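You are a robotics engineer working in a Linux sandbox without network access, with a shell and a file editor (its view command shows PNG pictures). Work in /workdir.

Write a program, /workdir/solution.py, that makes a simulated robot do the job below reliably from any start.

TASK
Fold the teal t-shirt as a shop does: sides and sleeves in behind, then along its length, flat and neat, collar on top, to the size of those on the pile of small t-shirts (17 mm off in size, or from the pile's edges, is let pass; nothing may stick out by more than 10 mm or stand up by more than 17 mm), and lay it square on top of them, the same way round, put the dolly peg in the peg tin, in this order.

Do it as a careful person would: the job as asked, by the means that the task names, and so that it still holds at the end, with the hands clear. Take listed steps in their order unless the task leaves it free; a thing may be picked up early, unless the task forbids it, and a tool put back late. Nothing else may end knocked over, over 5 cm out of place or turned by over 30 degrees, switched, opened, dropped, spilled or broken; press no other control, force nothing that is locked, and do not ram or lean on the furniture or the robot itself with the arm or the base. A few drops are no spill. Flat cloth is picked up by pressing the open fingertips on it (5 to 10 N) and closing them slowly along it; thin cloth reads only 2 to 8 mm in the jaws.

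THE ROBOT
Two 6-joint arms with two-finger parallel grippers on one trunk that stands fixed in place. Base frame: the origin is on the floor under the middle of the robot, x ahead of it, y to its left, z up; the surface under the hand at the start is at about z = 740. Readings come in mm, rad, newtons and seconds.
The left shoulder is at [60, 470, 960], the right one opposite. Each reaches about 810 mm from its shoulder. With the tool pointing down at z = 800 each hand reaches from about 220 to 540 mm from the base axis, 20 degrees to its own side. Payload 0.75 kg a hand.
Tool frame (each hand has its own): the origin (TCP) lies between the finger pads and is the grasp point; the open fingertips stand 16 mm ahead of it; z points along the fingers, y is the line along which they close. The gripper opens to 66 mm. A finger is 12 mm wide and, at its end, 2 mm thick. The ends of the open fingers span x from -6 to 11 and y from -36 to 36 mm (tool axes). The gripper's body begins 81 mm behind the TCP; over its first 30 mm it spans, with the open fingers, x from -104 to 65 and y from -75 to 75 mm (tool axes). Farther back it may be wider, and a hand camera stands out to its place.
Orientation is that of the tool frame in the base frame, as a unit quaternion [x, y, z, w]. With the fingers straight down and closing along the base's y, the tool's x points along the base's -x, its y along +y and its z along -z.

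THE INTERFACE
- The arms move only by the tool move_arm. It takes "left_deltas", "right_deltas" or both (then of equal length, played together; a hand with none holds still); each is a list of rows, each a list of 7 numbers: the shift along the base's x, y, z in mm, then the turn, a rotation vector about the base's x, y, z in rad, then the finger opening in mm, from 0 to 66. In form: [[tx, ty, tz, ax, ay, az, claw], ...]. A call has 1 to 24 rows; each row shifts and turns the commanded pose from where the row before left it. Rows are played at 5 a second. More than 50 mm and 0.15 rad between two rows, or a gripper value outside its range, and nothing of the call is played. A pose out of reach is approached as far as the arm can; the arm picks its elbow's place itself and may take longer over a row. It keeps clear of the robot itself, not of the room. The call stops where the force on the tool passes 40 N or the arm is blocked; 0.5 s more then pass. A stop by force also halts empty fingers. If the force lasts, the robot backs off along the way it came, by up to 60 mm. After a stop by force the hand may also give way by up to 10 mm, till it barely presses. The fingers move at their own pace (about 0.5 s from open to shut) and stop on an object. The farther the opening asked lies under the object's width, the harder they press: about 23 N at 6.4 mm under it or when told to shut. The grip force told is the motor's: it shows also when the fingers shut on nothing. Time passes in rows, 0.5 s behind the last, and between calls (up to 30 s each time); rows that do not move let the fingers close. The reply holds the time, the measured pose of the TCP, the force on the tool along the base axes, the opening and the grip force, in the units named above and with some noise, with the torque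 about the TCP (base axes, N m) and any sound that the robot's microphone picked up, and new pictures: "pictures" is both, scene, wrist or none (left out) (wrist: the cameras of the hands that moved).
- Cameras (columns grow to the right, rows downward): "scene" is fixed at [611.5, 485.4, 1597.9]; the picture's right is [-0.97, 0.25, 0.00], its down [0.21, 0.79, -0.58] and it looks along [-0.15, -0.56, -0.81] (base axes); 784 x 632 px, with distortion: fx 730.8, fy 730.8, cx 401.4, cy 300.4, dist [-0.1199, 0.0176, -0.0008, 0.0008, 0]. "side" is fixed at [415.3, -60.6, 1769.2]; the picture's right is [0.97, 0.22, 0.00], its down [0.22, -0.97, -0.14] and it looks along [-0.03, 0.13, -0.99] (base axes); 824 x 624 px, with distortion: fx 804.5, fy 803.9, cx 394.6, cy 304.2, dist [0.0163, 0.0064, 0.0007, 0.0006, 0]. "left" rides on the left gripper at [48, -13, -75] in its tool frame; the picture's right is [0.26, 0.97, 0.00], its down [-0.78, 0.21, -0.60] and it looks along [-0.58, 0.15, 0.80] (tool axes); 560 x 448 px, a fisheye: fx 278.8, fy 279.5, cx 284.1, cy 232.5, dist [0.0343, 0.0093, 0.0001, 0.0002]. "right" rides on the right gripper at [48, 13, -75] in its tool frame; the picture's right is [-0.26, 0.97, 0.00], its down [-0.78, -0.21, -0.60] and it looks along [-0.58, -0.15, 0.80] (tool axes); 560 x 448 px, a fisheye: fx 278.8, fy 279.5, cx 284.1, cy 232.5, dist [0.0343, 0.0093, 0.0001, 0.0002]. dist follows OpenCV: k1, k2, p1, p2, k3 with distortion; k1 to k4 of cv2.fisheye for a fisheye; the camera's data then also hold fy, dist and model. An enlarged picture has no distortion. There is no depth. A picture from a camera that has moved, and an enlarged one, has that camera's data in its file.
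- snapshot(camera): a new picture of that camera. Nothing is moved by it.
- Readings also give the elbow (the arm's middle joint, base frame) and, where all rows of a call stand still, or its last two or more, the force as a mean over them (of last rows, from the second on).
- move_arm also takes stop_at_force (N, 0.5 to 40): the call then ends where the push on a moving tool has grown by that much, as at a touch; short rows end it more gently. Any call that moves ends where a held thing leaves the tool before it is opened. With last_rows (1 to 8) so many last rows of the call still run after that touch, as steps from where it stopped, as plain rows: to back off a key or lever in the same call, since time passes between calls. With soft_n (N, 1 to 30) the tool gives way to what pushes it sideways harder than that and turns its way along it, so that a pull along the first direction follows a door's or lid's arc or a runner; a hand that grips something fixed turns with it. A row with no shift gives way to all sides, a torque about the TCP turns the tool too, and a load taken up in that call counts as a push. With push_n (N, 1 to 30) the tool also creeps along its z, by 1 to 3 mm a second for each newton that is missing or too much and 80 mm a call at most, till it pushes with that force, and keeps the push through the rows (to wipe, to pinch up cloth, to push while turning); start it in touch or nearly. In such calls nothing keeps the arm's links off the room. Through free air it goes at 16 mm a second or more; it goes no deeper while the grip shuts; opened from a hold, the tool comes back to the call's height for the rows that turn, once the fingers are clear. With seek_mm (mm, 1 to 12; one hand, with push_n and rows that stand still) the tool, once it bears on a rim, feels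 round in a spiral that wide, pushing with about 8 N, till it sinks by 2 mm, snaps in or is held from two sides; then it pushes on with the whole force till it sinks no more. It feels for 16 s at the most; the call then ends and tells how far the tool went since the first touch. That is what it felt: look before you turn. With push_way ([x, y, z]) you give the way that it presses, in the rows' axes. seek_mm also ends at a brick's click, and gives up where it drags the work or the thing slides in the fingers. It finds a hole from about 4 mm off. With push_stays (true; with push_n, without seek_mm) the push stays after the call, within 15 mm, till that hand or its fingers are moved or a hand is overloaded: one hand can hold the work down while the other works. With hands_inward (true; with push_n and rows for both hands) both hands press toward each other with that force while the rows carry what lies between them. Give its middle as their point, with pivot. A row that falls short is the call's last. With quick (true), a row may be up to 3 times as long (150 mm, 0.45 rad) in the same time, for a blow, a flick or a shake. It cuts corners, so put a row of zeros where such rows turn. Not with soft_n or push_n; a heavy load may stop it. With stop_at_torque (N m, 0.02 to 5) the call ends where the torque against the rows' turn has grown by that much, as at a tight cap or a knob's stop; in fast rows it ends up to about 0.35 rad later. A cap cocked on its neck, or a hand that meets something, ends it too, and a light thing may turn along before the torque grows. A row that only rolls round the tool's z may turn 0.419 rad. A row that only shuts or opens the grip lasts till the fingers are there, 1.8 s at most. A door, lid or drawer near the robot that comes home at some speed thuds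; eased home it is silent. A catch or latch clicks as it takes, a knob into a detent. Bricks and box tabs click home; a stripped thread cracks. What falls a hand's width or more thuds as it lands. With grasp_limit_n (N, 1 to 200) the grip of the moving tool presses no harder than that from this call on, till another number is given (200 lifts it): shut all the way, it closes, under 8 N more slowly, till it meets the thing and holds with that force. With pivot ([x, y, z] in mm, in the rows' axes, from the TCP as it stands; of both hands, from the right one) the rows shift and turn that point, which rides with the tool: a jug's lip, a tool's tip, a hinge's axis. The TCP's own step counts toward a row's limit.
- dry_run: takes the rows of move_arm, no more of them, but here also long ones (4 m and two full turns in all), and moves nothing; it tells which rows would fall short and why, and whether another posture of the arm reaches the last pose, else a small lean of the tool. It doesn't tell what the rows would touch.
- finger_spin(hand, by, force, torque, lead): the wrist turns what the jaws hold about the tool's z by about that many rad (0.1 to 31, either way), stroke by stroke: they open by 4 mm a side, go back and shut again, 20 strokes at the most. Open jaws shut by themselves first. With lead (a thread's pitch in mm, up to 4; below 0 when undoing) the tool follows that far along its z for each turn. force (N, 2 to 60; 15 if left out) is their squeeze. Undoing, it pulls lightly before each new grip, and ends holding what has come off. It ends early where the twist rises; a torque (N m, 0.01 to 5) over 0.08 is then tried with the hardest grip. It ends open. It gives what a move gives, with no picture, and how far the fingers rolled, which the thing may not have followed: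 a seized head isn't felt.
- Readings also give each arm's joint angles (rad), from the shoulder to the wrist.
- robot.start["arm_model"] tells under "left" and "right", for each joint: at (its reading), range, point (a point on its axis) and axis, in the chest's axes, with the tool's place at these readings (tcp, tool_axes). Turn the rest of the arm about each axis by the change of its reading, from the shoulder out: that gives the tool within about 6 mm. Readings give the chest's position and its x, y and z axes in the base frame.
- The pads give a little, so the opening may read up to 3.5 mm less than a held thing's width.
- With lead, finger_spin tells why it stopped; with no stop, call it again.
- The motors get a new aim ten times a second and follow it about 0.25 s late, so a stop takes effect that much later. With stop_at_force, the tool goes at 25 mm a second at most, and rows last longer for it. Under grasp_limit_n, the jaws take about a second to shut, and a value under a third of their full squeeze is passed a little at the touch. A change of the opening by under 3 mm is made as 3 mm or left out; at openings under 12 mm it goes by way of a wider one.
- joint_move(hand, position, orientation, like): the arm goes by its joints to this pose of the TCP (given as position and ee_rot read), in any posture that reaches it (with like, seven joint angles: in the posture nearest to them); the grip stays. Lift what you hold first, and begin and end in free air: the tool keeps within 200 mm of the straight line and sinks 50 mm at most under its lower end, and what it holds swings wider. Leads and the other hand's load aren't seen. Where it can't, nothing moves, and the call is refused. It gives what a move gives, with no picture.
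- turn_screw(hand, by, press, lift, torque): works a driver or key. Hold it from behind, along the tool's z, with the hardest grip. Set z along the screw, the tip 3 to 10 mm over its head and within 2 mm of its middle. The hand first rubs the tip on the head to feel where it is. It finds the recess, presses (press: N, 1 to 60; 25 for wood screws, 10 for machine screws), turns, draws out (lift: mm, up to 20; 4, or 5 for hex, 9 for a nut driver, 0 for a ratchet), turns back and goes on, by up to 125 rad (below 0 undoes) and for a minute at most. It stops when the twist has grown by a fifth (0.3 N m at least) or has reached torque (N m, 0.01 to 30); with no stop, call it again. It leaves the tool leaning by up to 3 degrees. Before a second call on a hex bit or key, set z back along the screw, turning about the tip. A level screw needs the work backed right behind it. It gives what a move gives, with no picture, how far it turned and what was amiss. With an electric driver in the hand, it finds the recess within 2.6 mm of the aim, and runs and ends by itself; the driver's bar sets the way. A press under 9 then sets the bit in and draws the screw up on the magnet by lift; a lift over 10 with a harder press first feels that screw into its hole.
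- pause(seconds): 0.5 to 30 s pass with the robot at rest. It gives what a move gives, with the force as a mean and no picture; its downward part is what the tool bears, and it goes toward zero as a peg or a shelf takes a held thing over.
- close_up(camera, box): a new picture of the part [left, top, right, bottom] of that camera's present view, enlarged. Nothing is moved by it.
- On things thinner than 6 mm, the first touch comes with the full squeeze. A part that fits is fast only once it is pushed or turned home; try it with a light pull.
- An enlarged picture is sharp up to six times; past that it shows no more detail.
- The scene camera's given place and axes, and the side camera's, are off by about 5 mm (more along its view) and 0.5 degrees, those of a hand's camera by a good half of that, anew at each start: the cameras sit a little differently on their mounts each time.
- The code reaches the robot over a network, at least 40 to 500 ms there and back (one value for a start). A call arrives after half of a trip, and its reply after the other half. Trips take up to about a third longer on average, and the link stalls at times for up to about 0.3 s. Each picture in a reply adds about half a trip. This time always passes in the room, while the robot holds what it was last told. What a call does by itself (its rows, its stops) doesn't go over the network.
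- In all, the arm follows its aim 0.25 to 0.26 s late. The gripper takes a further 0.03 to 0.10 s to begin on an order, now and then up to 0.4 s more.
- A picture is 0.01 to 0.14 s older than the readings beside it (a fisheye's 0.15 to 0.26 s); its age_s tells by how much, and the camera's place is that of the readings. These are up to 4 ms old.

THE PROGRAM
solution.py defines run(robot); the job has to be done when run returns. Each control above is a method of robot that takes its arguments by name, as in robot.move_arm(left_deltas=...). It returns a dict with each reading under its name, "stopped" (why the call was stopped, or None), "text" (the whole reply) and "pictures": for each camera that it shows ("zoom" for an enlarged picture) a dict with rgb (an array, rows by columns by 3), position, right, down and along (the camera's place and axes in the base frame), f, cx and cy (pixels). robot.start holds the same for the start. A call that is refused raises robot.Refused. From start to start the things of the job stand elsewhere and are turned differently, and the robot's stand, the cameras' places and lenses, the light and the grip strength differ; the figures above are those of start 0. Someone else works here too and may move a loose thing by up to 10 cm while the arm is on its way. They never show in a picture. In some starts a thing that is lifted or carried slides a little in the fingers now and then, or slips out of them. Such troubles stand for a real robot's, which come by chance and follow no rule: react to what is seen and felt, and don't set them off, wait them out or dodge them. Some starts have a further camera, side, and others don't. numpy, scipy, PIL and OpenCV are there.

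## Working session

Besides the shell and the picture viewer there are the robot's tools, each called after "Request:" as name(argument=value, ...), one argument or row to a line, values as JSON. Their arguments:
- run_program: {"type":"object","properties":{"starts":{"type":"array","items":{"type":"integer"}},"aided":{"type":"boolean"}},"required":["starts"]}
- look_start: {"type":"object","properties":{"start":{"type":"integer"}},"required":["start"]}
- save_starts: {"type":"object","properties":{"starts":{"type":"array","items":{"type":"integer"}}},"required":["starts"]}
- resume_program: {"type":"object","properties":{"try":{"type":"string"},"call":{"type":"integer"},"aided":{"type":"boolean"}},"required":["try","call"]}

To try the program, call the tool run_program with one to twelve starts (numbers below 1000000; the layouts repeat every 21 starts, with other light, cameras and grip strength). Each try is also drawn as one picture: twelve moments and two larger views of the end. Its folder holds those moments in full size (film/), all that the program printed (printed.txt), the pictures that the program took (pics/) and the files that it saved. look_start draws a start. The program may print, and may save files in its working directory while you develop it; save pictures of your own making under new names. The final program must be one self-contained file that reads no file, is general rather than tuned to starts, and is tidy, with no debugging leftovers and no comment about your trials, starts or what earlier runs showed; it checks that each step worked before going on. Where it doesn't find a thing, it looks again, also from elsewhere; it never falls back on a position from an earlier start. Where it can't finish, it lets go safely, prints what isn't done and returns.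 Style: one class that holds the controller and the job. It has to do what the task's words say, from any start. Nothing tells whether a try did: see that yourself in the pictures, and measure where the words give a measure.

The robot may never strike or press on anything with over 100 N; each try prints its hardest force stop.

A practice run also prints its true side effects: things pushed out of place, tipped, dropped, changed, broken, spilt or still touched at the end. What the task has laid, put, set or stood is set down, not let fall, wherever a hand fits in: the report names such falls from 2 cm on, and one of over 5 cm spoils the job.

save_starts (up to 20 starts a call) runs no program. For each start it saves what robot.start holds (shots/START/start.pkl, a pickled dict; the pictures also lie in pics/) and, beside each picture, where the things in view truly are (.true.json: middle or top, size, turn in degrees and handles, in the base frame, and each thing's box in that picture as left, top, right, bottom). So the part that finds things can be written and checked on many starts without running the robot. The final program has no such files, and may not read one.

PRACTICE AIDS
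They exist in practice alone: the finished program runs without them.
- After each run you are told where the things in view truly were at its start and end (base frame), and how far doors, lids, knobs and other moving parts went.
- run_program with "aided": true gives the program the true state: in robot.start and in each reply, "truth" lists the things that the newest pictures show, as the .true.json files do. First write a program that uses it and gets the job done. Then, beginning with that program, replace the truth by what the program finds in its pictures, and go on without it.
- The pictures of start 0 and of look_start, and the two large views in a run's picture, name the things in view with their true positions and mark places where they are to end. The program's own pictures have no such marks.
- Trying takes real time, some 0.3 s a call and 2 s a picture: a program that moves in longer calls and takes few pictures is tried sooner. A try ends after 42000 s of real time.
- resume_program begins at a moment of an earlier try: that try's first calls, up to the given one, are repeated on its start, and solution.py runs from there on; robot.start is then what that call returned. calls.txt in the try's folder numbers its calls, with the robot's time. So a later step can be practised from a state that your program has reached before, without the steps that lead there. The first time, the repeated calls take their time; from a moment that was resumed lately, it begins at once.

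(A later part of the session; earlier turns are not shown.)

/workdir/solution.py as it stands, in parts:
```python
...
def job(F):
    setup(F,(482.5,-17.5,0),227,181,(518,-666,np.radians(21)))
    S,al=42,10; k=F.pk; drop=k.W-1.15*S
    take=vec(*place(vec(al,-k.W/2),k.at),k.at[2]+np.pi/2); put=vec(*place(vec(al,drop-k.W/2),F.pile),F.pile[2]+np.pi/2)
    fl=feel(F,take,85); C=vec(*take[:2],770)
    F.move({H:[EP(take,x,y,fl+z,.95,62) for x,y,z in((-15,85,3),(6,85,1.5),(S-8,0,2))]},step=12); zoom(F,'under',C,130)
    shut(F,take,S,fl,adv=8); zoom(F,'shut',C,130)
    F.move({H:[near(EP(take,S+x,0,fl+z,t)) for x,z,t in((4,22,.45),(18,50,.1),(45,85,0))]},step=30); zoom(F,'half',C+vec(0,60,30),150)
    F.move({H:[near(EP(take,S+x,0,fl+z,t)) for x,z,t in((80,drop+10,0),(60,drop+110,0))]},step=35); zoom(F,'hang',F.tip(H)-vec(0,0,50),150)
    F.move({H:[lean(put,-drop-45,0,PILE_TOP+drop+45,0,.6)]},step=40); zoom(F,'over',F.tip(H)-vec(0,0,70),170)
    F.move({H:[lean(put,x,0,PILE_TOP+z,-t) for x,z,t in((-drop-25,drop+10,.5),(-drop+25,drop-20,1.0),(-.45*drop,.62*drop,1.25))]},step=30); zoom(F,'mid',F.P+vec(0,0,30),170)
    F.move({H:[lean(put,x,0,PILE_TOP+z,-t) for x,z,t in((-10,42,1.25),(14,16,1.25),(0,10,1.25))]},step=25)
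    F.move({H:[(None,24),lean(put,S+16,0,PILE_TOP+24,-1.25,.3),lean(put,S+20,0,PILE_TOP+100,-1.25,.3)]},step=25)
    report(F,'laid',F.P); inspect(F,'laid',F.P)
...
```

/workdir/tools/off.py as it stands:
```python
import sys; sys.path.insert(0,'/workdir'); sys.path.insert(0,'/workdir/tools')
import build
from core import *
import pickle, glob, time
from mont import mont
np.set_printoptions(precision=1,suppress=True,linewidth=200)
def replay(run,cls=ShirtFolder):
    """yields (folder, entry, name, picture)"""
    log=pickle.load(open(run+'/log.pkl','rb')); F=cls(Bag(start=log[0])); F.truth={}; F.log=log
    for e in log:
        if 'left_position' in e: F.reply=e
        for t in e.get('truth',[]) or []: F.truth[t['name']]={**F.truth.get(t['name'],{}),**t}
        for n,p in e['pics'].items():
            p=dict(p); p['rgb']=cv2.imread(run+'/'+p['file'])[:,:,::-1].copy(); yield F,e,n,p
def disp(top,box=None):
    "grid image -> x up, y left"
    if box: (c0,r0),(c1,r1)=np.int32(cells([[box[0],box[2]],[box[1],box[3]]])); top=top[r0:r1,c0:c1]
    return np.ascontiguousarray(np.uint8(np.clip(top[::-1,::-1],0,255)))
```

```bash
cd /workdir && cat src/d_things.py && cat src/b_vision.py src/b_wshirt.py
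```

```text
    # ---- Looking

    @staticmethod
    def own(hand, pose):
        """A pose of the right hand, mirrored for the left."""
        return vec(*pose) * (vec(1, -1, 1, -1, 1, -1) if hand == "left" else 1)

    def route(self, goals, grip, height=TABLE + 130):
        """A plan that takes empty hands over the things to these poses, one after the other if they would meet."""
        plan = {}
        for hand, goal in goals.items():
            up, over = self.arms[hand].pose.copy(), goal.copy()
            up[2], over[2] = max(up[2], height), max(over[2], height)
            plan[hand] = [up, (over, grip), goal]
        for first in (None, *HANDS):
            ways = {h: [self.between(h, plan[h][0], plan[h][1][0], np.clip(2 * t - (h != first), 0, 1) if first else t)
                        for t in np.linspace(0.1, 0.9, 9)] for h in plan}
            if len(plan) < 2 or min(clearance(dict(zip(ways, poses))) for poses in zip(*ways.values())) > 5:
                break
        if first:
            plan = {h: [p[0], p[1], None, p[2]] if h == first else [p[0], None, p[1], p[2]] for h, p in plan.items()}
        return plan

    def travel(self, goals, grip=None):
        """Take empty hands to these poses, and the other hand out of their way. Returns whether they got there."""
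        goals = dict(goals)
        for hand in HANDS:
            if hand not in goals and (self.arms[hand].pose[1] * SIDE[hand] < 400 or self.arms[hand].pose[2] < 1000):
                goals[hand] = self.own(hand, REST)
        for _ in range(2):
            if not goals or self.move(self.route(goals, grip)):
                for hand in goals:
                    self.learn(hand)
                return True
            for hand in goals:
                self.retreat(hand)
        return False

    def retreat(self, hand):
        """After a move that was cut short, bring an empty hand back to its rest by its joints."""
        if self.tip(hand)[2] < TABLE + 120:
            self.move({hand: [self.arms[hand].pose + raised(90)]})
        tcp, axes = tool_frame(self.own(hand, REST))
        with suppress(self.robot.Refused):
            self.reply = self.robot.joint_move(hand=hand, position=tcp.tolist(), like=self.robot.start[hand + "_joint angles"],
                                               orientation=Rotation.from_matrix(axes).as_quat().tolist())
            self.take_stock(hand, [self.own(hand, REST)])

    def look_from(self, goals):
        self.travel(goals, 66)
        return [self.view(hand) for hand in goals]

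    def look_at(self, hand, point, distance, aside=0.0):
        """A view of a point, with the fingers aimed at it from a distance; None if it is too far off."""
        heading = outward(hand, point) + aside
        for tilt in np.arange(0.1, 1.0, 0.05):
            pose = vec(*(point + distance * vec(*(-np.sin(tilt) * way(heading)), np.cos(tilt))), heading, tilt, 0)
            if reachable(hand, pose, 0.6):
                return self.look_from({hand: pose})[0]
        return None

    def survey(self):
        """Look the table over, calibrate, and find the table's edges and the things on it."""
        self.travel({}, 66)
        views = [self.view(name) for name in self.robot.start["pictures"] if name not in HANDS]
        for pose in (WIDE, ACROSS, OVER):
            views += self.look_from({hand: self.own(hand, pose) for hand in HANDS})
        self.calibrate(views)
        for hand, names in (("left", ("tin", "peg")), ("right", ("peg", "tin", "pile"))):
            for name in names:
                if name in self.things:
                    point = vec(*self.things[name][:2], THINGS[name].z)
                    views += [self.look_at(hand, point, *how) for how in CLOSE_LOOKS[name]]
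        views = [view for view in views if view]
        self.calibrate(views)
        cloth = cloth_map(views[:8])
        if cloth is None:
            raise Unfinished("the teal t-shirt is not in sight")
        self.cloth = cloth
        self.room = table_room(views, self.keep_out() < 0)
        for name in THINGS:
            if name not in self.things:
                self.locate(name)

    def nearer_hand(self, point):
        return min(HANDS, key=lambda hand: norm(point[:2] - SHOULDER[hand][:2]))

    def sight(self, name, views):
        """Take a thing's place from the views, if they show it. Returns whether they show all of it."""
        found = [s for view in views if view for s in sightings(view, name) if sample(self.room, s.at[None, :2])[0] > -20]
        if not found:
            return False
        best = max(found, key=lambda s: (s.whole, s.seen[1].mean()))
        at = best.at
        if best.whole:
            at = least_squares(lambda at: sighting_error(best, name, at), at, x_scale=(10, 10, 0.1)).x
        before = self.things.get(name, at)[2]
        self.things[name] = vec(*at[:2], before + wrap(at[2] - before, np.pi))
        return best.whole

    def locate(self, name, hand=None):
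        """Look at a thing from close by; where it is not where it was, search the table for it."""
        distance, searches = CLOSE_LOOKS[name][-1][0], [OVER, WIDE, ACROSS]
        for attempt in range(12):
            before = self.things.get(name)
            if before is not None:
                point = vec(*before[:2], THINGS[name].z)
                eye = hand if hand and attempt < 6 else self.nearer_hand(point)
                view = self.look_at(eye, point, distance + 30 * (attempt // 3), (0, 0.6, -0.6)[attempt % 3])
                if self.sight(name, [view]) and norm(self.things[name][:2] - before[:2]) < 35:
                    return self.things[name]
            if self.things.get(name) is before:
                self.sight(name, self.look_from({h: self.own(h, searches[attempt % 3]) for h in HANDS}))
        raise Unfinished(f"the {name} cannot be found")

    # ---- The tin and the peg

    def keep_out(self, without=None):
        """Distance of each cell from the other things on the table."""
        taken = self.cloth.mask.copy() if self.cloth else np.zeros(GRID.shape[:2], bool)
        for name, at in self.things.items():
            if name != without:
                taken |= draw(cv2.convexHull(np.float32(place(THINGS[name].skin, at)[:, :2]))[:, 0])
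        return -depth_in(taken)

    def free_places(self, name, room, toward, pull):
        """Places (x, y, turn) where the thing stands on the table, best first: with most room, and near a point."""
        spots = GRID[::10, ::10].reshape(-1, 2)
        spots = spots[np.min([norm(spots - SHOULDER[hand][:2]) for hand in HANDS], axis=0) < 800]
        room, skin = np.minimum(room, self.keep_out(name) - 35), THINGS[name].skin[:16, :2]
        places, scores = [], []
        for angle in np.arange(12) * np.pi / 12:
            points = spots[:, None] + place(skin, vec(0, 0, angle))
            stands = sample(self.room, points).min(1) > 10
            places.append(np.c_[spots, np.full(len(spots), angle)][stands])
            scores.append((np.minimum(sample(room, points).min(1), 60) - pull * norm(spots - toward))[stands])
        best = np.vstack(places)[np.argsort(-np.concatenate(scores))[:1500]]
        return [at + vec(0, 0, half) for at in best for half in (0, np.pi)]

    def carrying(self, name, start, goals, hands=HANDS):
        """How one hand can take the thing at start and set it down level at the first goal that allows it."""
        grasps = []
        for hand in hands:
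            for x, y, z, along, penalty in GRASPS[name]:
                for heading, skew, tilt in product(along + vec(0, np.pi), (0, -0.25, 0.25), np.arange(0, 0.85, 0.1)):
                    grasp = Bag(hand=hand, tip=vec(x, y, TABLE + z), heading=heading, tilt=tilt)
                    grasp.take = holding(grasp, start, skew)
                    if grasp.take is not None:
                        grasp.cost = penalty + tilt + 3 * abs(skew) + 0.3 * abs(grasp.take[3] - outward(hand, grasp.take))
                        grasps.append(grasp)
        grasps.sort(key=lambda grasp: grasp.cost)
        for goal in goals:
            for grasp in grasps:
                grasp.put, grasp.goal = holding(grasp, goal), goal
                if grasp.put is not None:
                    return grasp
        return None

    def carry(self, name, grasp, rise=0.0):
        """Take the thing and set it down rise above the table. Returns whether it was held all the way."""
        hand, (low, high) = grasp.hand, GRIPPED[name]
        take, put = (pose + raised(self.arms[hand].floor - TABLE - 2) for pose in (grasp.take, grasp.put))
        self.travel({hand: take + raised(45)}, 36)
        if not (self.move({hand: [take, (None, 0)]}, step=15) and low < self.gap(hand) < high):
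            self.let_go(hand, take[2])
            return False
        self.homes.setdefault(name, self.things[name])
        held = unplace(place(THINGS[name].skin, self.things[name])[:, :2], take[[0, 1, 3]])
        swept = np.vstack([place(held, pose[[0, 1, 3]]) for pose in np.linspace(take, put, 25)[1:]])
        lift = raised(14 if sample(self.keep_out(name), swept).min() > 5 else 70 if rise else 110)
        if not (self.move({hand: [take + lift, put + lift]}, step=35) and self.gap(hand) > low):
            self.things[name] = vec(*self.tip(hand)[:2], self.things[name][2] + self.arms[hand].pose[3] - take[3])
            self.let_go(hand, take[2] + rise)
            return False
        self.things[name] = grasp.goal
        self.let_go(hand, put[2] + rise)
        return True

    def let_go(self, hand, z):
        """Lower what the hand may still hold to the height z, open, and rise."""
        pose = self.arms[hand].pose.copy()
        if self.gap(hand) > 0.7:
            pose[2] = z
            self.move({hand: [pose]}, step=12)
        self.move({hand: [(None, min(self.gap(hand) + 13, 40)), pose + raised(65)]}, step=25)

    def bring(self, name, goals, rise=0.0):
        """One try at bringing the thing to one of the goals; if no hand can, to where both hands reach it."""
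        at = self.locate(name)
        grasp = self.carrying(name, at, goals)
        if grasp is None:
            relays = self.free_places(name, self.room, vec(370, 0), 0.25)[:300]
            grasp, rise = self.carrying(name, at, (relay for relay in relays if self.carrying(name, relay, goals[:20]))), 0.0
        if grasp is None:
            raise Unfinished(f"the {name} is out of reach")
        if grasp.hand != self.nearer_hand(at):
            grasp = self.carrying(name, self.locate(name, grasp.hand), [grasp.goal], [grasp.hand])
        return grasp is not None and self.carry(name, grasp, rise)

    def clear_away(self, name):
        """Set the thing aside if it lies where the shirt is to be folded."""
        away = -depth_in(draw(place(WORK_AREA, self.bench)) | self.way_to_pile())
        goals = self.free_places(name, np.minimum(away, 2 * self.room), vec(560, 400), 0.06)
        goals = goals[next((i for i, at in enumerate(goals) if self.carrying(name, at, [at])), 0):][:300]
        enough = min(0, sample(away, place(THINGS[name].skin, goals[-1])).min()) - 12
        for _ in range(7):
            if sample(away, place(THINGS[name].skin, self.things[name])).min() > enough:
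                return
            self.bring(name, goals)
            self.locate(name)
        raise Unfinished(f"the {name} could not be set aside")

    def way_to_pile(self):
        """The cells over which the heap and the pile travel to the bench."""
        ends = np.vstack([self.cloth.outline, place(FOLDED * 1.3, self.things["pile"]), place(STRIP, self.bench)])
        return draw(cv2.convexHull(np.float32(ends))[:, 0])

    def put_tin_back(self):
        """Bring the tin back to where it stood; a little nearer if that is at the end of the arm's reach."""
        if "tin" not in self.homes:
            return
        home = self.homes["tin"]
        toward = SHOULDER[self.nearer_hand(home)][:2] - home[:2]
        home = home + vec(*(unit(toward) * np.clip(norm(toward) - 675, 0, 20)), 0)
        for _ in range(7):
            at = self.locate("tin")
            if norm(at[:2] - home[:2]) < 20 and abs(wrap(at[2] - home[2])) < 0.3:
                return
            self.bring("tin", [home + vec(0, 0, skew) for skew in (0, -0.2, 0.2)])
        raise Unfinished("the tin could not be put back")

    def peg_in_tin(self):
        """Whether the peg is seen on the tin's floor."""
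        hand = self.nearer_hand(self.things["tin"])
        floor = draw(place(rounded_box(144, 94, 15, (0,)), self.locate("tin", hand)))
        view = self.view(hand)
        return (from_above(view, view.masks.peg & view.free, TABLE + 10)[floor] > 0.5).sum() * CELL ** 2 > 450

    def put_peg_in_tin(self):
        for _ in range(7):
            if self.peg_in_tin():
                return
            tin = self.things["tin"]
            self.bring("peg", [vec(*place(vec(0, aside), tin), tin[2] + skew + half) for aside, skew in BERTHS
                               for half in (0, np.pi)], 5)
        raise Unfinished("the peg is not in the tin")

def project(view, points):
    """Pixels of points in a view; far outside the picture where the camera cannot see them."""
    p = (points - view.position) @ view.axes
    r = np.hypot(p[..., 0], p[..., 1]) + 1e-9
    k = view.dist
    if view.fisheye:
        t = np.arctan2(r, p[..., 2])
        flat = p[..., :2] * (t * (1 + t * t * (k[0] + t * t * (k[1] + t * t * (k[2] + t * t * k[3])))) / r)[..., None]
        hidden = t > 2.0
    else:
        flat = p[..., :2] / np.maximum(p[..., 2:], 1e-3)
        x, y = flat[..., 0], flat[..., 1]
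        s = np.minimum(x * x + y * y, 2.0)
        flat = flat * (1 + s * (k[0] + s * (k[1] + s * k[4])))[..., None] + np.stack(
            [2 * k[2] * x * y + k[3] * (s + 2 * x * x), k[2] * (s + 2 * y * y) + 2 * k[3] * x * y], -1)
        hidden = s > 1.5
    return np.where(hidden[..., None], -1e4, flat * view.focal + view.centre)


def ground(view, pixels, z):
    """Where the rays through some pixels meet the height z."""
    m = (np.asarray(pixels, float).reshape(-1, 1, 2) - view.centre) / view.focal
    undo = cv2.fisheye.undistortPoints if view.fisheye else cv2.undistortPoints
    rays = np.c_[undo(m, np.eye(3), view.dist)[:, 0], np.ones(len(m))] @ view.axes.T
    return (view.position + rays * ((z - view.position[2]) / np.minimum(rays[:, 2], -1e-3))[:, None])[:, :2]


def from_above(view, image, z, grid=GRID):
    """An image of a view, drawn on the grid at the height z."""
    uv = project(view, np.dstack([grid, np.full(grid.shape[:2], z)])).astype(np.float32)
    return cv2.remap(image.astype(np.float32), uv[..., 0], uv[..., 1], cv2.INTER_LINEAR)


def cells(points):
    """Grid (column, row) of table points."""
    return ((np.asarray(points)[..., :2] - GRID[0, 0]) / CELL)[..., ::-1]


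def sample(image, points):
    at = np.moveaxis(cells(points)[..., ::-1], -1, 0)
    return ndimage.map_coordinates(np.asarray(image, np.float32), at, order=1, mode="nearest")


def draw(polygon):
    mask = np.zeros(GRID.shape[:2], np.uint8)
    return cv2.fillPoly(mask, [np.int32(cells(polygon) * 16)], 1, shift=4) > 0


def depth_in(mask):
    """Distance to the mask's border, positive inside."""
    inside, outside = (cv2.distanceTransform(np.uint8(m), cv2.DIST_L2, 5) for m in (mask, ~mask))
    return CELL * np.where(mask, inside - 0.5, 0.5 - outside)


def largest(mask):
    count, labels, stats, _ = cv2.connectedComponentsWithStats(np.uint8(mask), connectivity=4)
    return labels == 1 + stats[1:, cv2.CC_STAT_AREA].argmax() if count > 1 else mask


def outline(mask):
    """The border of a mask as table points, counterclockwise, one for each cell's length."""
    line = max(cv2.findContours(np.uint8(mask), cv2.RETR_EXTERNAL, cv2.CHAIN_APPROX_NONE)[0], key=len)[:, 0]
    line = ndimage.gaussian_filter1d(line[:, ::-1] * CELL + GRID[0, 0], 1.0, axis=0, mode="wrap")
    line = line if cv2.contourArea(np.float32(line), True) > 0 else line[::-1]
    run = np.r_[0, np.cumsum(norm(np.diff(line, axis=0)))]
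    return np.stack([np.interp(np.arange(0, run[-1], CELL), run, c) for c in line.T], -1)


def border(polygon):
    ends = zip(polygon, np.roll(polygon, -1, axis=0))
    return np.vstack([np.linspace(a, b, int(norm(b - a) / 6), endpoint=False) for a, b in ends])


def settle(depth, points, at):
    """The place near at where the points lie best on a mask's border, given the depth in that mask."""
    return least_squares(lambda at: sample(depth, place(points, at)), at, loss="soft_l1", f_scale=2,
                         x_scale=(1, 1, 0.01), max_nfev=60).x


def colour_masks(rgb, white):
    """Which pixels show what, by their colour against the table's."""
    light = cv2.GaussianBlur(rgb, (0, 0), 0.7).astype(np.float32) / np.float32(white)
    hue, sat, val = cv2.split(cv2.cvtColor(light, cv2.COLOR_RGB2HSV))
    level = np.percentile(val, 97)
    return Bag(
        teal=(hue > 150) & (hue < 215) & (sat > 0.27) & (val > 0.04 * level),
        tin=((hue < 14) | (hue > 340)) & (sat > 0.42) & (val > 0.1 * level),
        pile=(hue > 14) & (hue < 34) & (sat > 0.45) & (val > 0.25 * level),
        peg=(hue > 22) & (hue < 52) & (sat > 0.2) & (val > 0.3 * level),
        duck=(hue > 38) & (hue < 75) & (sat > 0.35) & (val > 0.25 * level),
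        table=(sat < 0.16) & (val > 0.62 * level),
        dark=(sat < 0.45) & (val < 0.3 * level), val=val / level)


def mirrored(half):
    """A whole outline from its left half."""
    half = np.array(half, float)
    return np.vstack([half, half[::-1] * vec(1, -1)])


def rounded_box(length, width, radius, heights):
    ring = [vec(length / 2 - radius, width / 2 - radius) * np.sign(way(a)) + radius * way(a)
            for a in np.arange(0.01, 6.28, np.pi / 8)]
    return np.array([[*p, TABLE + z] for z in heights for p in ring])


# The solid things: points on their skin (long side along x), and the height of their middle.
PILE_TOP = TABLE + 62
FOLDED = mirrored([(97, 0), (101, 32), (108, 50), (89, 89), (-10, 89), (-98, 83), (-106, 72), (-109, 0)])
NECKLINE = vec(100, 0) - vec(57, 55) * way(np.linspace(-1.1, 1.1, 15))
THINGS = {
    "tin": Bag(skin=np.vstack([rounded_box(149, 99, 19, (6, 49)), rounded_box(140, 90, 15, (1,))]), z=TABLE + 25),
    "peg": Bag(skin=np.vstack([rounded_box(107, 15, 6, (7,)), rounded_box(100, 8, 3, (1, 14))]), z=TABLE + 7),
    "pile": Bag(skin=np.array([[*p, z] for p in FOLDED for z in (PILE_TOP - 11, PILE_TOP - 4)]), z=PILE_TOP - 8)}
SPOKES = np.array([way(a) for a in np.arange(6) * np.pi / 6])


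def extent(pixels):
    """Middle and half width of a blob along each spoke."""
    along = pixels @ SPOKES.T
    return np.array([along.max(0) + along.min(0), along.max(0) - along.min(0)]) / 2


def sightings(view, name):
    """The blobs of a view that could be the thing, each with its rough place and whether it is wholly seen."""
    thing, found = THINGS[name], []
    count, labels, stats, _ = cv2.connectedComponentsWithStats(np.uint8(getattr(view.masks, name)))
    for label in 1 + np.flatnonzero(stats[1:, cv2.CC_STAT_AREA] > 40):
        blob = np.uint8(labels == label)
        ring = cv2.dilate(blob, np.ones((7, 7))) > blob
        hull = cv2.convexHull(cv2.findNonZero(blob))[:, 0].astype(float)
        spots = ground(view, hull, thing.z)
        if spots[:, 0].min() < 120 or abs(spots).max() > 960 or blob.sum() < 0.45 * cv2.contourArea(np.float32(hull)):
            continue
        centre = vec(*cv2.minAreaRect(np.float32(spots))[0])
        seen = extent(hull) + [[0], [0.5]]
        turns = np.arange(0, 2 * np.pi if name == "pile" else np.pi, 0.05)
        misfit = [abs(extent(project(view, place(thing.skin, vec(*centre, a))))[1] - seen[1]).mean() for a in turns]
        whole = view.free[ring].all() and view.masks.dark[ring].mean() < 0.3
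        if min(misfit) < 1 + (0.13 if whole or name == "peg" else 0.3) * seen[1].mean():
            found.append(Bag(view=view, seen=seen, whole=whole, at=vec(*centre, turns[np.argmin(misfit)])))
    return found


def sighting_error(sighting, name, at):
    model = extent(project(sighting.view, place(THINGS[name].skin, at)))
    return ((model - sighting.seen) * [[0.6], [0.25]]).ravel()


def agreeing(found, within):
    """The biggest group of sightings that tell the same place."""
    groups = [[b for b in found if norm(a.at[:2] - b.at[:2]) < within] for a in found]
    return max(groups, key=lambda g: len({id(s.view) for s in g}), default=[])


def sharpness(view):
    """How well a view shows each cell of the table: better from near and from straight above."""
    ray = np.dstack([GRID, np.full(GRID.shape[:2], TABLE)]) - view.position
    return ray[..., 2] ** 2 / (ray * ray).sum(-1) ** 2


def table_room(views, used):
    """Each cell's distance from the table's near edges: long straight steps in brightness around the used cells."""
    inside = GRID[used].mean(0)
    slope, total = 0, 1e-12
    for view in views:
        m = view.masks
        plain = view.free & (cv2.dilate(np.uint8(m.teal | m.tin | m.duck), np.ones((5, 5))) == 0)
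        weight = cv2.erode(np.uint8(from_above(view, plain, TABLE) > 0.99), np.ones((9, 9))) * sharpness(view)
        shade = cv2.GaussianBlur(np.log(from_above(view, m.val, TABLE) + 0.15), (0, 0), 1.5)
        slope = slope + np.dstack(np.gradient(shade)) * weight[..., None]
        total = total + weight
    slope = slope / total[..., None]
    steep = (norm(slope) > 0.006) & (GRID[..., 0] > 200)
    points, slope = GRID[steep] - inside, slope[steep]

    def edge(angle):
        square = -slope @ way(angle) > 0.9 * norm(slope)
        reach = np.int32(np.clip(points[square] @ way(angle) / CELL, 0, 599))
        length = CELL * np.bincount(reach, np.minimum(norm(slope[square]) / 0.015, 1), 600)
        length[:int(((GRID[used] - inside) @ way(angle)).max() / CELL) - 10] = 0
        strong = np.flatnonzero(length > max(260, 0.5 * length.max()))
        return length.max(), (strong[0] + length[strong[0]:strong[0] + 8].argmax()) * CELL if len(strong) else 2000

    skew = max(np.radians(np.arange(-60, 60, 0.7)), key=lambda a: edge(a + np.pi)[0] + edge(a + np.pi / 2)[0])
    rooms = [edge(skew + a)[1] - (GRID - inside) @ way(skew + a) for a in np.arange(1, 4) * np.pi / 2]
    return np.minimum(np.min(rooms, axis=0), GRID[..., 0] - 200)


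def cloth_map(views, z=TABLE + 4):
    """The shirt from above: the cells that every view which sees them shows as cloth."""
    cloth, seen = np.ones(GRID.shape[:2], np.float32), np.zeros(GRID.shape[:2], bool)
    duck = np.zeros(GRID.shape[:2], np.float32)
    for view in views:
        m = view.masks
        teal = m.teal & view.free
        whole = ndimage.binary_fill_holes(teal)
        count, labels = cv2.connectedComponents(np.uint8(m.duck & view.free))
        for label in np.unique(labels[cv2.dilate(np.uint8(teal), np.ones((5, 5))) > 0])[1:]:
            blob = np.uint8(labels == label)
            if teal[cv2.dilate(blob, np.ones((7, 7))) > cv2.dilate(blob, np.ones((3, 3)))].mean() > 0.4:
                whole |= cv2.dilate(blob, np.ones((3, 3))) > 0
        whole = ndimage.binary_fill_holes(whole)
        sees = from_above(view, view.free & (whole | ~m.dark), z) > 0.99
        cloth = np.where(sees, np.minimum(cloth, from_above(view, cv2.GaussianBlur(np.float32(whole), (0, 0), 0.6), z)), cloth)
        duck = np.maximum(duck, from_above(view, m.duck & whole, z))
        seen |= sees
    mask = largest(cv2.morphologyEx(np.uint8(seen & (cloth > 0.5)), cv2.MORPH_OPEN, np.ones((3, 3))) > 0)
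    area = mask.sum() * CELL ** 2
    if area < 6000:
        return None
    mask = ndimage.binary_fill_holes(mask)
    rim = cv2.dilate(np.uint8(mask), np.ones((5, 5))) > mask
    return Bag(mask=mask, area=area, centre=GRID[mask].mean(0), outline=outline(mask), depth=depth_in(mask),
               duck=GRID[mask & (duck > 0.5)], hidden=1 - seen[rim].mean(), views=views)


# The shirt in its own frame: the origin in the middle of the hem, x toward the collar.
HALF_WIDTH, LENGTH, HALF_FOLDED, FOLDED_LENGTH = 156.0, 428.0, 91.0, 224.0
SIDE_OUT = [(0, 0), (0, HALF_WIDTH), (245, HALF_WIDTH), (226, 182), (298, 234), (385, 135), (LENGTH, 48), (LENGTH - 9, 0)]
SIDE_IN = [(0, 0), (0, HALF_FOLDED), (406, HALF_FOLDED), (LENGTH, 48), (LENGTH - 9, 0)]
SHIRT, STRIP = mirrored(SIDE_OUT), mirrored(SIDE_IN)
HALF_DONE = np.vstack([SIDE_IN, SHIRT[len(SIDE_OUT):]])


def corners(cloth, radius=28):
    """The outline's convex corners, each with the way it points and how sharp it is (0 straight, 0.5 square)."""
    disc = np.array([r * way(a) for r in np.linspace(0.3, 1, 4) * radius for a in np.arange(24) * np.pi / 12])
    covered = sample(cloth.mask, cloth.outline[:, None] + disc)
    sharp = 1 - 2 * covered.mean(1)
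    peaks = np.flatnonzero((sharp == ndimage.maximum_filter1d(sharp, 21, mode="wrap")) & (sharp > 0.12))
    return [Bag(index=i, point=cloth.outline[i], out=-unit(covered[i] @ disc), sharp=sharp[i]) for i in peaks]


def edges(cloth):
    """The stretches of the outline from corner to corner, counterclockwise, the most like the hem first."""
    found = []
    for first, second in permutations(corners(cloth), 2):
        span = second.point - first.point
        line = np.roll(cloth.outline, -first.index, axis=0) - first.point
        end = (second.index - first.index) % len(line)
        bulge = abs(line[:end] @ left_of(unit(span))).max()
        steps = np.array([20, 45, 70])
        sides = np.vstack([line[-steps], line[(end + steps) % len(line)] - span])
        slants = wrap(bearing(sides) - bearing(span) - np.pi / 2)
        doubt = ((norm(span) - 303) / 28) ** 2 + (bulge / 24) ** 2 + np.log1p((slants / 0.45) ** 2).sum() / 1.5
        found.append(Bag(ends=(first, second), length=norm(span), bulge=bulge, doubt=doubt,
                         frame=vec(*(first.point + span / 2), bearing(span) + np.pi / 2)))
    return sorted(found, key=lambda edge: edge.doubt)


def lie(cloth, shape, at):
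    """How the cloth lies against a shape: the shape's place, their overlap, and the cloth's bounds in that frame."""
    at = settle(cloth.depth, border(shape), at)
    mask, local = draw(place(shape, at)), unplace(cloth.outline, at)
    return Bag(at=at, overlap=(mask & cloth.mask).sum() / (mask | cloth.mask).sum(), low=local.min(0), high=local.max(0))


def sleeve_area(cloth, at):
    """How much cloth lies beside the body, on the side where it is less."""
    x, y = unplace(GRID[cloth.mask], at).T
    return min(((x > 190) & (y * side > HALF_WIDTH - 6)).sum() for side in (1, -1)) * CELL ** 2


def side_edge(cloth, at, side, start, end):
    """The straight line y(x), in a frame, along one side of the cloth between two values of x."""
    x, y = unplace(cloth.outline, at).T
    along = (x > start) & (x < end) & (y * side > 0)
    return np.poly1d(np.polyfit(x[along], y[along], 1))


def squared(cloth, at, start, end):
    """A folded shirt in the frame midway between a stretch of its sides: its bounds, and its width there."""
    left, right = (side_edge(cloth, at, side, start, end) for side in (1, -1))
    middle = (left + right) / 2
    at = vec(*place(vec(0, middle(0)), at), at[2] + np.arctan(middle[1]))
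    local = unplace(cloth.outline, at)
    return Bag(at=at, low=local.min(0), high=local.max(0), width=(left - right)((start + end) / 2))
```

```bash
cd /workdir && sed -i 's/(482.5,-17.5,0)/(484.6,-20.4,np.radians(2.6))/' solution.py && python tools/dryx.py 2>&1 | tail -20; cat tools/dryx.py; cat tools/zs.py
```

```text
JOINT right [ 451.9 -648.3  965.3] [-0.6 -1.4  2.2  2.3  0.3 -2.4] [-0.5 -1.5  2.1  1.5  0.1 -1.5]
JOINT right [ 460.2 -640.6  971.6] [-0.5 -1.5  2.1  1.5  0.1 -1.5] [-0.4 -1.5  2.  -0.   0.2  0.1]
JOINT right [ 459.3 -630.6  958.5] [-0.4 -1.5  2.  -0.   0.2  0.1] [-0.3 -1.5  2.1 -1.5  0.1  1.6]
JOINT right [ 458.4 -620.7  945.3] [-0.3 -1.5  2.1 -1.5  0.1  1.6] [-0.2 -1.4  2.2 -2.3  0.3  2.5]
JOINT right [ 451.9 -648.3  965.3] [-0.6 -1.4  2.2  2.3  0.3 -2.4] [-0.5 -1.5  2.1  1.5  0.1 -1.5]
JOINT right [ 460.2 -640.6  971.6] [-0.5 -1.5  2.1  1.5  0.1 -1.5] [-0.4 -1.5  2.  -0.   0.2  0.1]
JOINT right [ 459.3 -630.6  958.5] [-0.4 -1.5  2.  -0.   0.2  0.1] [-0.3 -1.5  2.1 -1.5  0.1  1.6]
JOINT right [ 458.4 -620.7  945.3] [-0.3 -1.5  2.1 -1.5  0.1  1.6] [-0.2 -1.4  2.2 -2.3  0.3  2.5]

from fake import *
import solution,exp
st=pickle.load(open('/workdir/shots/0/start.pkl','rb'))
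os.makedirs('/tmp/fk',exist_ok=True); os.chdir('/tmp/fk'); open('out.txt','w')
orig=exp.relaunch
def rl(robot,cls,job,run,n):
    log=pickle.load(open('/workdir/runs/'+run+'/log.pkl','rb')); e=next(x for x in log[::-1] if x['n']<=n); last=next(x for x in log[::-1] if x['n']<=n and 'left_position' in x)
    robot.state.update({k:v for k,v in last.items() if k.startswith(('left','right'))}); robot.cmd={h:list(e['arms'][h].command) for h in HANDS}
    def j(F):
        for e in log:
            for t in e.get('truth') or []: F.spy.truth[t['name']]=t
        job(F)
    orig(robot,cls,j,run,n)
solution.relaunch=rl
solution.run(Fake(st)); print(''.join(l[:140].rstrip()+'\n' for l in open('out.txt') if len(sys.argv)>1 or not l.startswith(('#','REPORT','NOTE'))))
from off import *
out,cols,w=sys.argv[1],int(sys.argv[2]),int(sys.argv[3]); ims=[];lab=[]
for r in sys.argv[4:]:
    fs=sorted(glob.glob(r+'/z*.jpg')) if not r.endswith('.jpg') else [r]
    for f in fs:
        im=cv2.imread(f); s=min(im.shape[:2]); im=cv2.getRectSubPix(im,(s,s),(im.shape[1]/2,im.shape[0]/2))
        ims.append(cv2.resize(im,(w,w),interpolation=cv2.INTER_AREA)); lab.append(f[5:8]+f.split('/')[-1][1:-4])
cv2.imwrite(out,mont(ims,cols,w,lab))
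```

```bash
cd /workdir && python tools/dryx.py v 2>&1 | tail -40 | cut -c1-200; cat tools/fake.py
```

```text
JOINT right [ 451.9 -648.3  965.3] [-0.6 -1.4  2.2  2.3  0.3 -2.4] [-0.5 -1.5  2.1  1.5  0.1 -1.5]
JOINT right [ 460.2 -640.6  971.6] [-0.5 -1.5  2.1  1.5  0.1 -1.5] [-0.4 -1.5  2.  -0.   0.2  0.1]
JOINT right [ 459.3 -630.6  958.5] [-0.4 -1.5  2.  -0.   0.2  0.1] [-0.3 -1.5  2.1 -1.5  0.1  1.6]
JOINT right [ 458.4 -620.7  945.3] [-0.3 -1.5  2.1 -1.5  0.1  1.6] [-0.2 -1.4  2.2 -2.3  0.3  2.5]
#157 run/job t=3.1 real=0 r:[451. -76. 952.] t0.9 e=[ 37.  35. 162.] Fz=3 g=62.0
#158 run/job t=6.0 real=0 r:[ 415. -113.  781.] t0.9 e=[ 2. -2. -8.] Fz=3 g=62.0
#159 run/job t=7.1 real=0 r:[ 415. -113.  753.] t0.9 e=[ 1. -2. -8.] Fz=3 g=62.0
#160 run/job t=9.8 real=0 r:[495. -61. 755.] t0.9 e=[ -2.  -2. -10.] Fz=3 g=62.0
#163 run/job t=11.3 real=0 r:[494. -68. 741.] t0.8 e=[-3.  0.  0.] Fz=16 g=3
#165 run/job t=13.4 real=0 r:[459. -58. 840.] t0.0 e=[ 2.  4. 17.] Fz=3 g=3
#167 run/job t=15.1 real=0 r:[422. -89. 996.] t0.0 e=[ 2. -2. 16.] Fz=3 g=3
#169 run/job t=19.2 real=0 r:[ 576. -791.  970.] t-0.4 e=[ -0.  -2. -10.] Fz=3 g=3
#170 run/job t=21.3 real=0 r:[ 530. -677.  875.] t-1.2 e=[-4.  2. -9.] Fz=3 g=3
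#172 run/job t=23.0 real=0 r:[ 512. -624.  805.] t-1.2 e=[-1. -1. -7.] Fz=3 g=3
#173 run/job t=25.1 real=0 r:[ 488. -564.  909.] t-1.2 e=[-2.  1.  7.] Fz=3 g=24.0
#174 look_from/travel t=30.2 real=0 r:[ 503. -628. 1003.] t0.5 e=[-11.  51. -89.] Fz=3 g=66.0
#175 look_from/travel t=35.3 real=0 r:[ 511. -676. 1099.] t0.5 e=[-3.  3.  7.] Fz=3 g=66.0
REPORT laid com [ 2. -3.] neck [101. -11.] [[-91, -74], [107, -105], [89, 77], [-111, 58]] z 14.0 39.0 slab [518.0, -666.0] -69.0
#178 look_from/travel t=40.6 real=0 r:[ 456. -750. 1009.] t0.8 e=[59. 67. 70.] Fz=3 g=66.0
#179 look_from/travel t=45.9 real=0 r:[ 395. -819.  931.] t0.8 e=[-2. -2. -8.] Fz=3 g=66.0
JOINT right [ 451.9 -648.3  965.3] [-0.6 -1.4  2.2  2.3  0.3 -2.4] [-0.5 -1.5  2.1  1.5  0.1 -1.5]
JOINT right [ 460.2 -640.6  971.6] [-0.5 -1.5  2.1  1.5  0.1 -1.5] [-0.4 -1.5  2.  -0.   0.2  0.1]
#182 look_from/travel t=49.2 real=0 r:[ 475. -646.  953.] t0.8 e=[ -68. -172.   14.] Fz=3 g=66.0
JOINT right [ 459.3 -630.6  958.5] [-0.4 -1.5  2.  -0.   0.2  0.1] [-0.3 -1.5  2.1 -1.5  0.1  1.6]
JOINT right [ 458.4 -620.7  945.3] [-0.3 -1.5  2.1 -1.5  0.1  1.6] [-0.2 -1.4  2.2 -2.3  0.3  2.5]
#183 look_from/travel t=52.5 real=0 r:[ 544. -471.  932.] t0.8 e=[ 0.  3. -7.] Fz=3 g=66.0

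"""dry test of a job against a fake robot that follows its commands and replays pictures"""
from off import *
import dev,os
class Fake:
    class Refused(Exception): pass
    def __init__(s,start): 
        s.start=start; s.state={k:v for k,v in start.items() if k!='pictures'}; s.t=0
        s.cmd={h:[vec(*start[h+'_position']),Rotation.from_quat(start[h+'_ee_rot']).as_matrix()] for h in HANDS}
    def move_arm(s,**kw):
        for h in HANDS:
            R=kw.get(h+'_deltas')
            if R is None: continue
            assert 1<=len(R)<=24
            for r in R:
                assert norm(r[:3])<=50 and norm(r[3:6])<=.15 and 0<=r[6]<=66,r
                q0=arm_joints(h,*s.cmd[h])
                s.cmd[h]=[s.cmd[h][0]+r[:3],Rotation.from_rotvec(r[3:6]).as_matrix()@s.cmd[h][1]]
                q=arm_joints(h,*s.cmd[h])
                if abs(q-q0).max()>.8 or abs(q[5])>3.03 or abs(q[3])>3.0 or q[1]>-.15 or q[4]>2.19 or q[2]<.1: dev.say('JOINT',h,s.cmd[h][0],q0,q); print('JOINT',h,s.cmd[h][0],q0,q)
            q=arm_joints(h,*s.cmd[h]); p,A=arm_chain(h,q-joint_lag(h,q,np.zeros(6)))[:2]
            under=max(745-p[2]-16*A[2,2],0); p=p+vec(0,0,under)
            s.state.update({h+'_position':list(p),h+'_ee_rot':list(Rotation.from_matrix(A).as_quat()),h+'_finger_gap':max(R[-1][6],3),h+'_wrist_force':[0,0,3+under*1.2]}); n=len(R)
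        s.t+=n*.2+.5; s.state.update(time_s=round(s.t,1),stopped=None,text='')
        return dict(s.state)
    def close_up(s,camera,box): return {'pictures':{'zoom':s.start['pictures'][camera]}}
    def snapshot(s,camera): return {'pictures':{camera:s.start['pictures'][camera]}}
```

Request:
resume_program(
  try="029_start89",
  call=156,
  aided=true,
)

```text
start 89: the program ran to its end; ended at 369 s after 30 calls; force stops 0; side effects: none; picture: runs/030_start89/film.png
truly, at the start (base frame, mm): teal t-shirt middle [335.0, -170.0, 766.0], its own corners (two of the hem, then the upper outer ends) [[351.0, -182.0, 741.0], [334.0, -117.0, 741.0], [324.0, -76.0, 745.0], [378.0, -260.0, 741.0]], the middle of its top edge [368.0, -60.0, 741.0], 24% lying open; dolly peg middle [325.0, 33.0, 747.0], turned 161.0 degrees; peg tin top [470.0, 115.0, 744.0], turned -88.0 degrees; peg tin middle [470.0, 115.0, 765.0], turned -88.0 degrees
truly, at the end (base frame, mm): teal t-shirt middle [517.0, -669.0, 818.0], its own corners (two of the hem, then the upper outer ends) [[575.0, -603.0, 811.0], [638.0, -713.0, 807.0], [589.0, -614.0, 803.0], [524.0, -605.0, 822.0]], the middle of its top edge [609.0, -641.0, 809.0], 25% lying open; dolly peg middle [518.0, 361.0, 747.0], turned 89.0 degrees; peg tin top [740.0, 321.0, 744.0], turned -90.0 degrees; folded orange t-shirt middle [519.0, -666.0, 792.0], turned -69.0 degrees; folded grey t-shirt middle [529.0, -667.0, 771.0], turned -68.0 degrees; folded yellow t-shirt middle [522.0, -662.0, 750.0], turned -70.0 degrees
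```

```bash
cd /workdir; cut -c1-200 runs/030_start89/out.txt; rm -f a.png; python tools/zs.py a.png 3 520 runs/030_start89; ls runs/030_start89
```

```text
#157 run/job t=309.9 real=2 r:[451. -74. 942.] t0.9 e=[ 38.  37. 152.] Fz=-1 g=62.1
#158 run/job t=313.0 real=2 r:[ 414. -112.  791.] t0.9 e=[ 0. -1.  1.] Fz=4 g=62.1
#159 run/job t=314.3 real=1 r:[ 415. -112.  765.] t0.9 e=[ 1. -1.  4.] Fz=14 g=61.3
#160 run/job t=317.2 real=31 r:[496. -59. 766.] t0.9 e=[ 0. -0. -1.] Fz=4 g=62.1
#163 run/job t=319.9 real=47 r:[499. -63. 746.] t0.8 e=[2. 5. 4.] Fz=7 g=8.9
#165 run/job t=322.4 real=48 r:[459. -60. 824.] t0.0 e=[ 2.  2. -0.] Fz=-4 g=8.1
#167 run/job t=324.5 real=52 r:[422. -85. 981.] t0.0 e=[ 2.  2. -2.] Fz=-5 g=8.1
#169 run/job t=328.9 real=104 r:[ 576. -784.  977.] t-0.4 e=[-0.  5. -3.] Fz=-5 g=8.1
#170 run/job t=331.2 real=55 r:[ 533. -678.  882.] t-1.2 e=[-1.  1. -2.] Fz=3 g=7.8
#172 run/job t=333.3 real=55 r:[ 512. -621.  813.] t-1.2 e=[-0.  2.  1.] Fz=6 g=7.8
#173 run/job t=335.8 real=46 r:[ 489. -564.  903.] t-1.2 e=[-1.  1.  1.] Fz=-6 g=24.0
#174 look_from/travel t=341.0 real=5 r:[ 503. -625. 1005.] t0.5 e=[-11.  54. -87.] Fz=-2 g=65.9
#175 look_from/travel t=346.3 real=4 r:[ 514. -675. 1091.] t0.5 e=[-0.  4. -1.] Fz=5 g=65.9
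REPORT laid com [-3. -2.] neck [93. -9.] [[-87, -77], [89, -102], [89, 64], [-104, 75]] z 16.0 47.0 slab [519.0, -666.0] -69.0
#178 look_from/travel t=352.3 real=5 r:[ 456. -747. 1014.] t0.8 e=[59. 70. 75.] Fz=-2 g=65.9
#179 look_from/travel t=357.8 real=4 r:[ 396. -816.  938.] t0.8 e=[-1.  1. -2.] Fz=-1 g=65.9
#182 look_from/travel t=362.3 real=3 r:[ 465. -650.  939.] t0.8 e=[ -78. -175.   -1.] Fz=-2 g=65.9
    !! ["right hand out of reach, approached as far as the arm can: row 14 (row 14: the arm can't take that pose from this posture; short by 12.0 mm and 0.122 rad)"]
#184 look_from/travel t=368.9 real=3 r:[ 541. -472.  942.] t0.8 e=[-3.  2.  3.] Fz=-2 g=65.9
calls.txt
film
film.png
log.pkl
out.txt
p000_zoom.jpg
p161_scene.jpg
p176_right.jpg
p177_zoom.jpg
p180_right.jpg
p185_right.jpg
pics
printed.txt
solution.py
z162_under.jpg
z164_shut.jpg
z166_half.jpg
z168_hang.jpg
z171_mid.jpg
z177_laid.jpg
z181_laid.jpg
z186_laid.jpg
```

View /workdir/a.png

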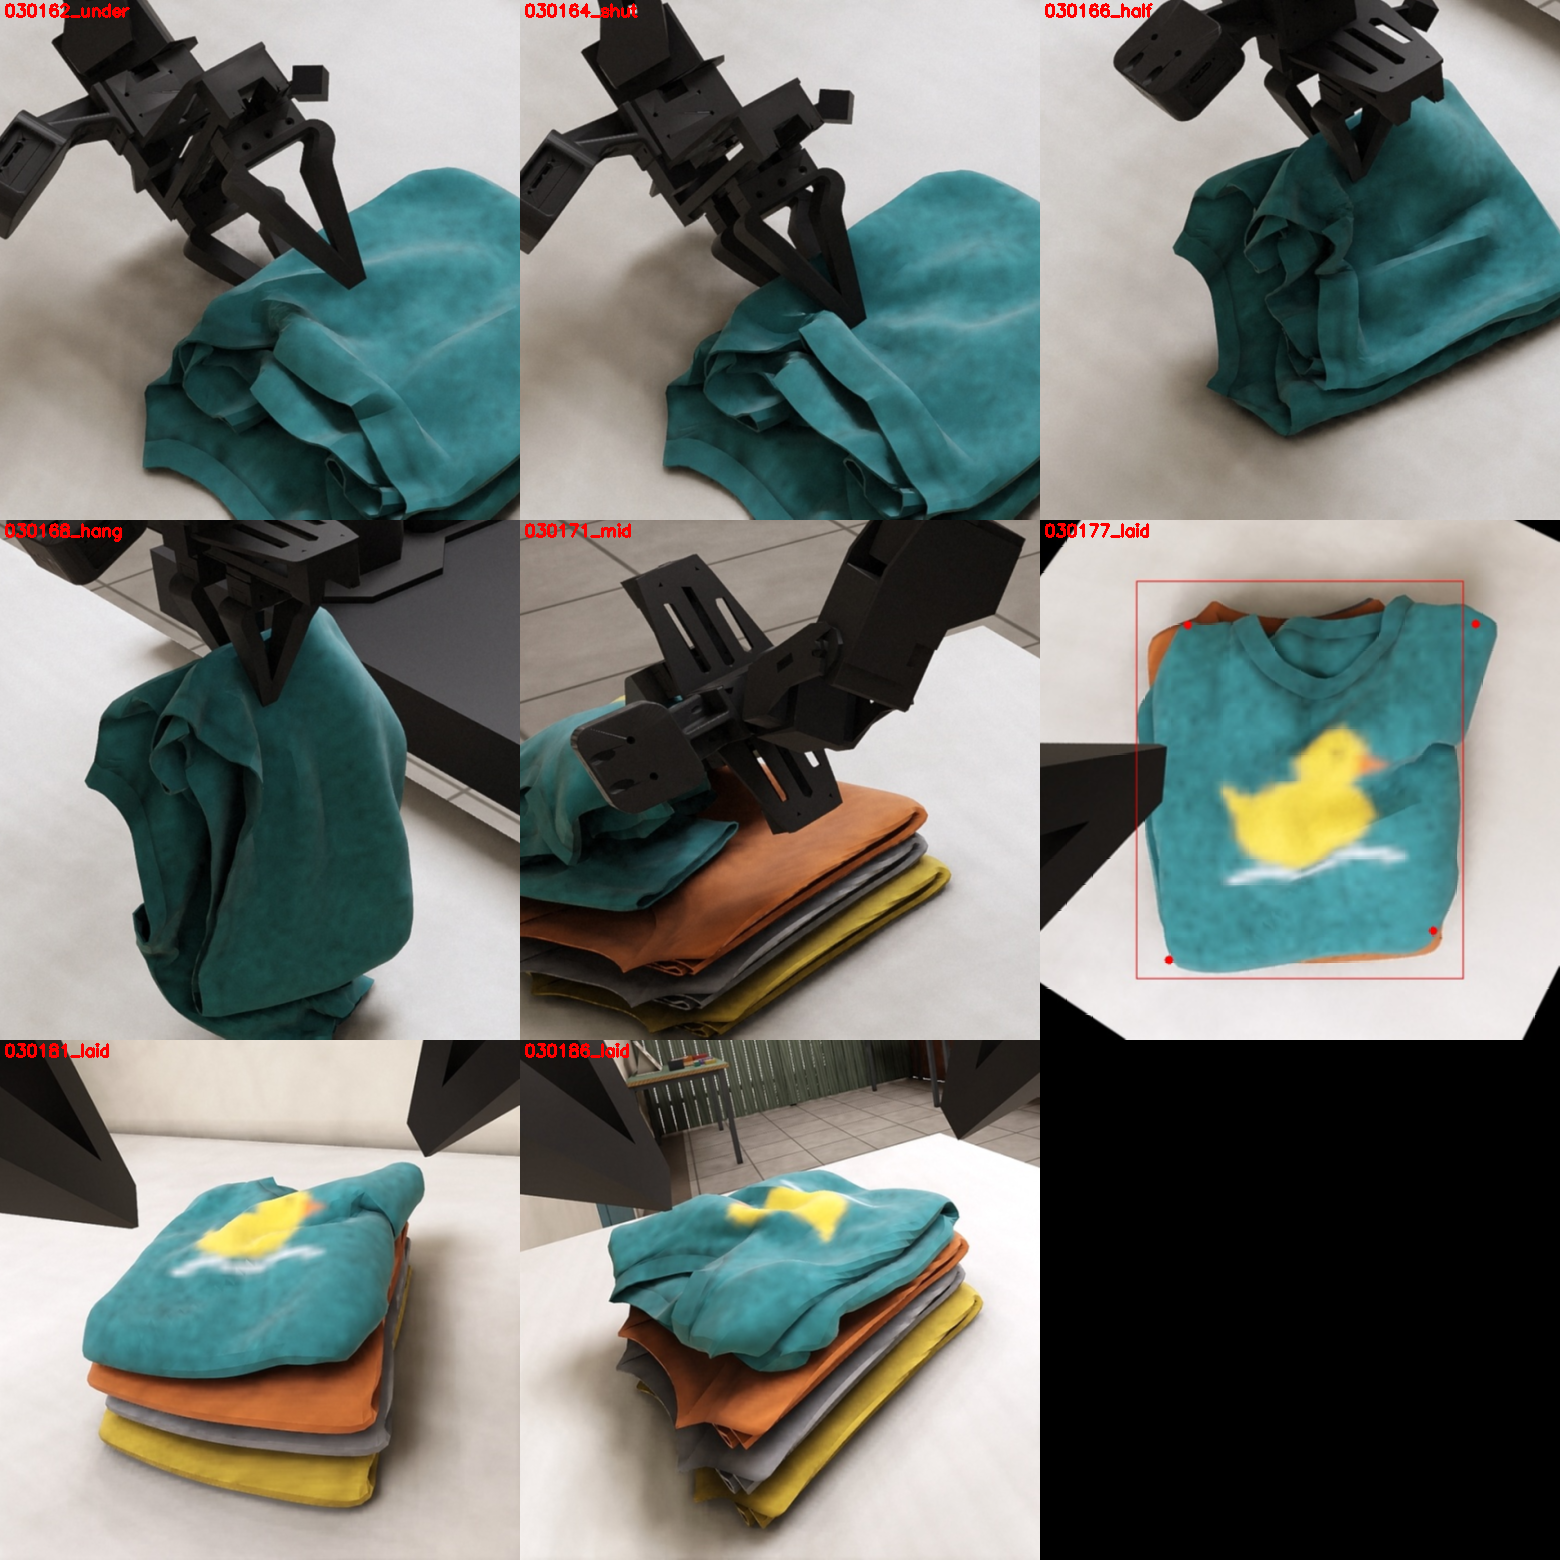

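```bash
cd /workdir && ls runs | tail -60 | tr '\n' ' '; echo; cat src_old27/f_fold.py | sed -n '1,400p' | grep -n "def " ; ls runs/027*/ | head -80 | tr '\n' ' '
```

```text
014_start11 014_start12 014_start13 014_start14 014_start15 014_start16 014_start17 014_start18 014_start19 014_start20 014_start9 015_start21 015_start22 015_start23 015_start24 015_start25 015_start26 015_start28 015_start29 015_start30 015_start32 015_start33 015_start38 016_start22 017_start22 018_start22 019_start22 020_start22 021_start22 022_start22 023_start22 024_start22 025_start22 026_start22 027_start22 028_start62 028_start63 028_start64 028_start65 028_start66 028_start67 028_start69 028_start70 028_start72 028_start77 028_start79 028_start80 029_start85 029_start86 029_start87 029_start88 029_start89 029_start90 029_start91 029_start92 029_start94 029_start95 029_start96 029_start98 030_start89 
3:    def fold_over(self, bites, crease, inward, landing):
18:    def fold_side(self, at, hand, half_width, landing):
25:    def fold_hem(self, fit):
31:    def slide(self, at, goal):
42:    def checked(self, done, shape, at):
50:    def fold(self, at):
78:    def look_at_pile(self):
89:    def push(self, push, length):
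101:    def push_pile(self, miss, there):
115:    def fetch_pile(self):
121:    def put_pile_back(self):
124:        def off(places):
127:        def miss(places):
134:    def put_on_pile(self, fit):
161:    def look_on_pile(self):
170:    def choose_bench(self):
calls.txt film film.png log.pkl m198.pkl m211.pkl m229.pkl out.txt p000_zoom.jpg p195_left.jpg p196_right.jpg p197_scene.jpg p198_side.jpg p201_left.jpg p202_right.jpg p208_left.jpg p209_right.jpg p210_scene.jpg p211_side.jpg p218_scene.jpg p225_right.jpg p227_right.jpg p229_right.jpg p231_right.jpg p234_right.jpg p237_right.jpg pics printed.txt solution.py z219_hang.jpg z232_end.jpg z235_end.jpg z238_end.jpg 
```

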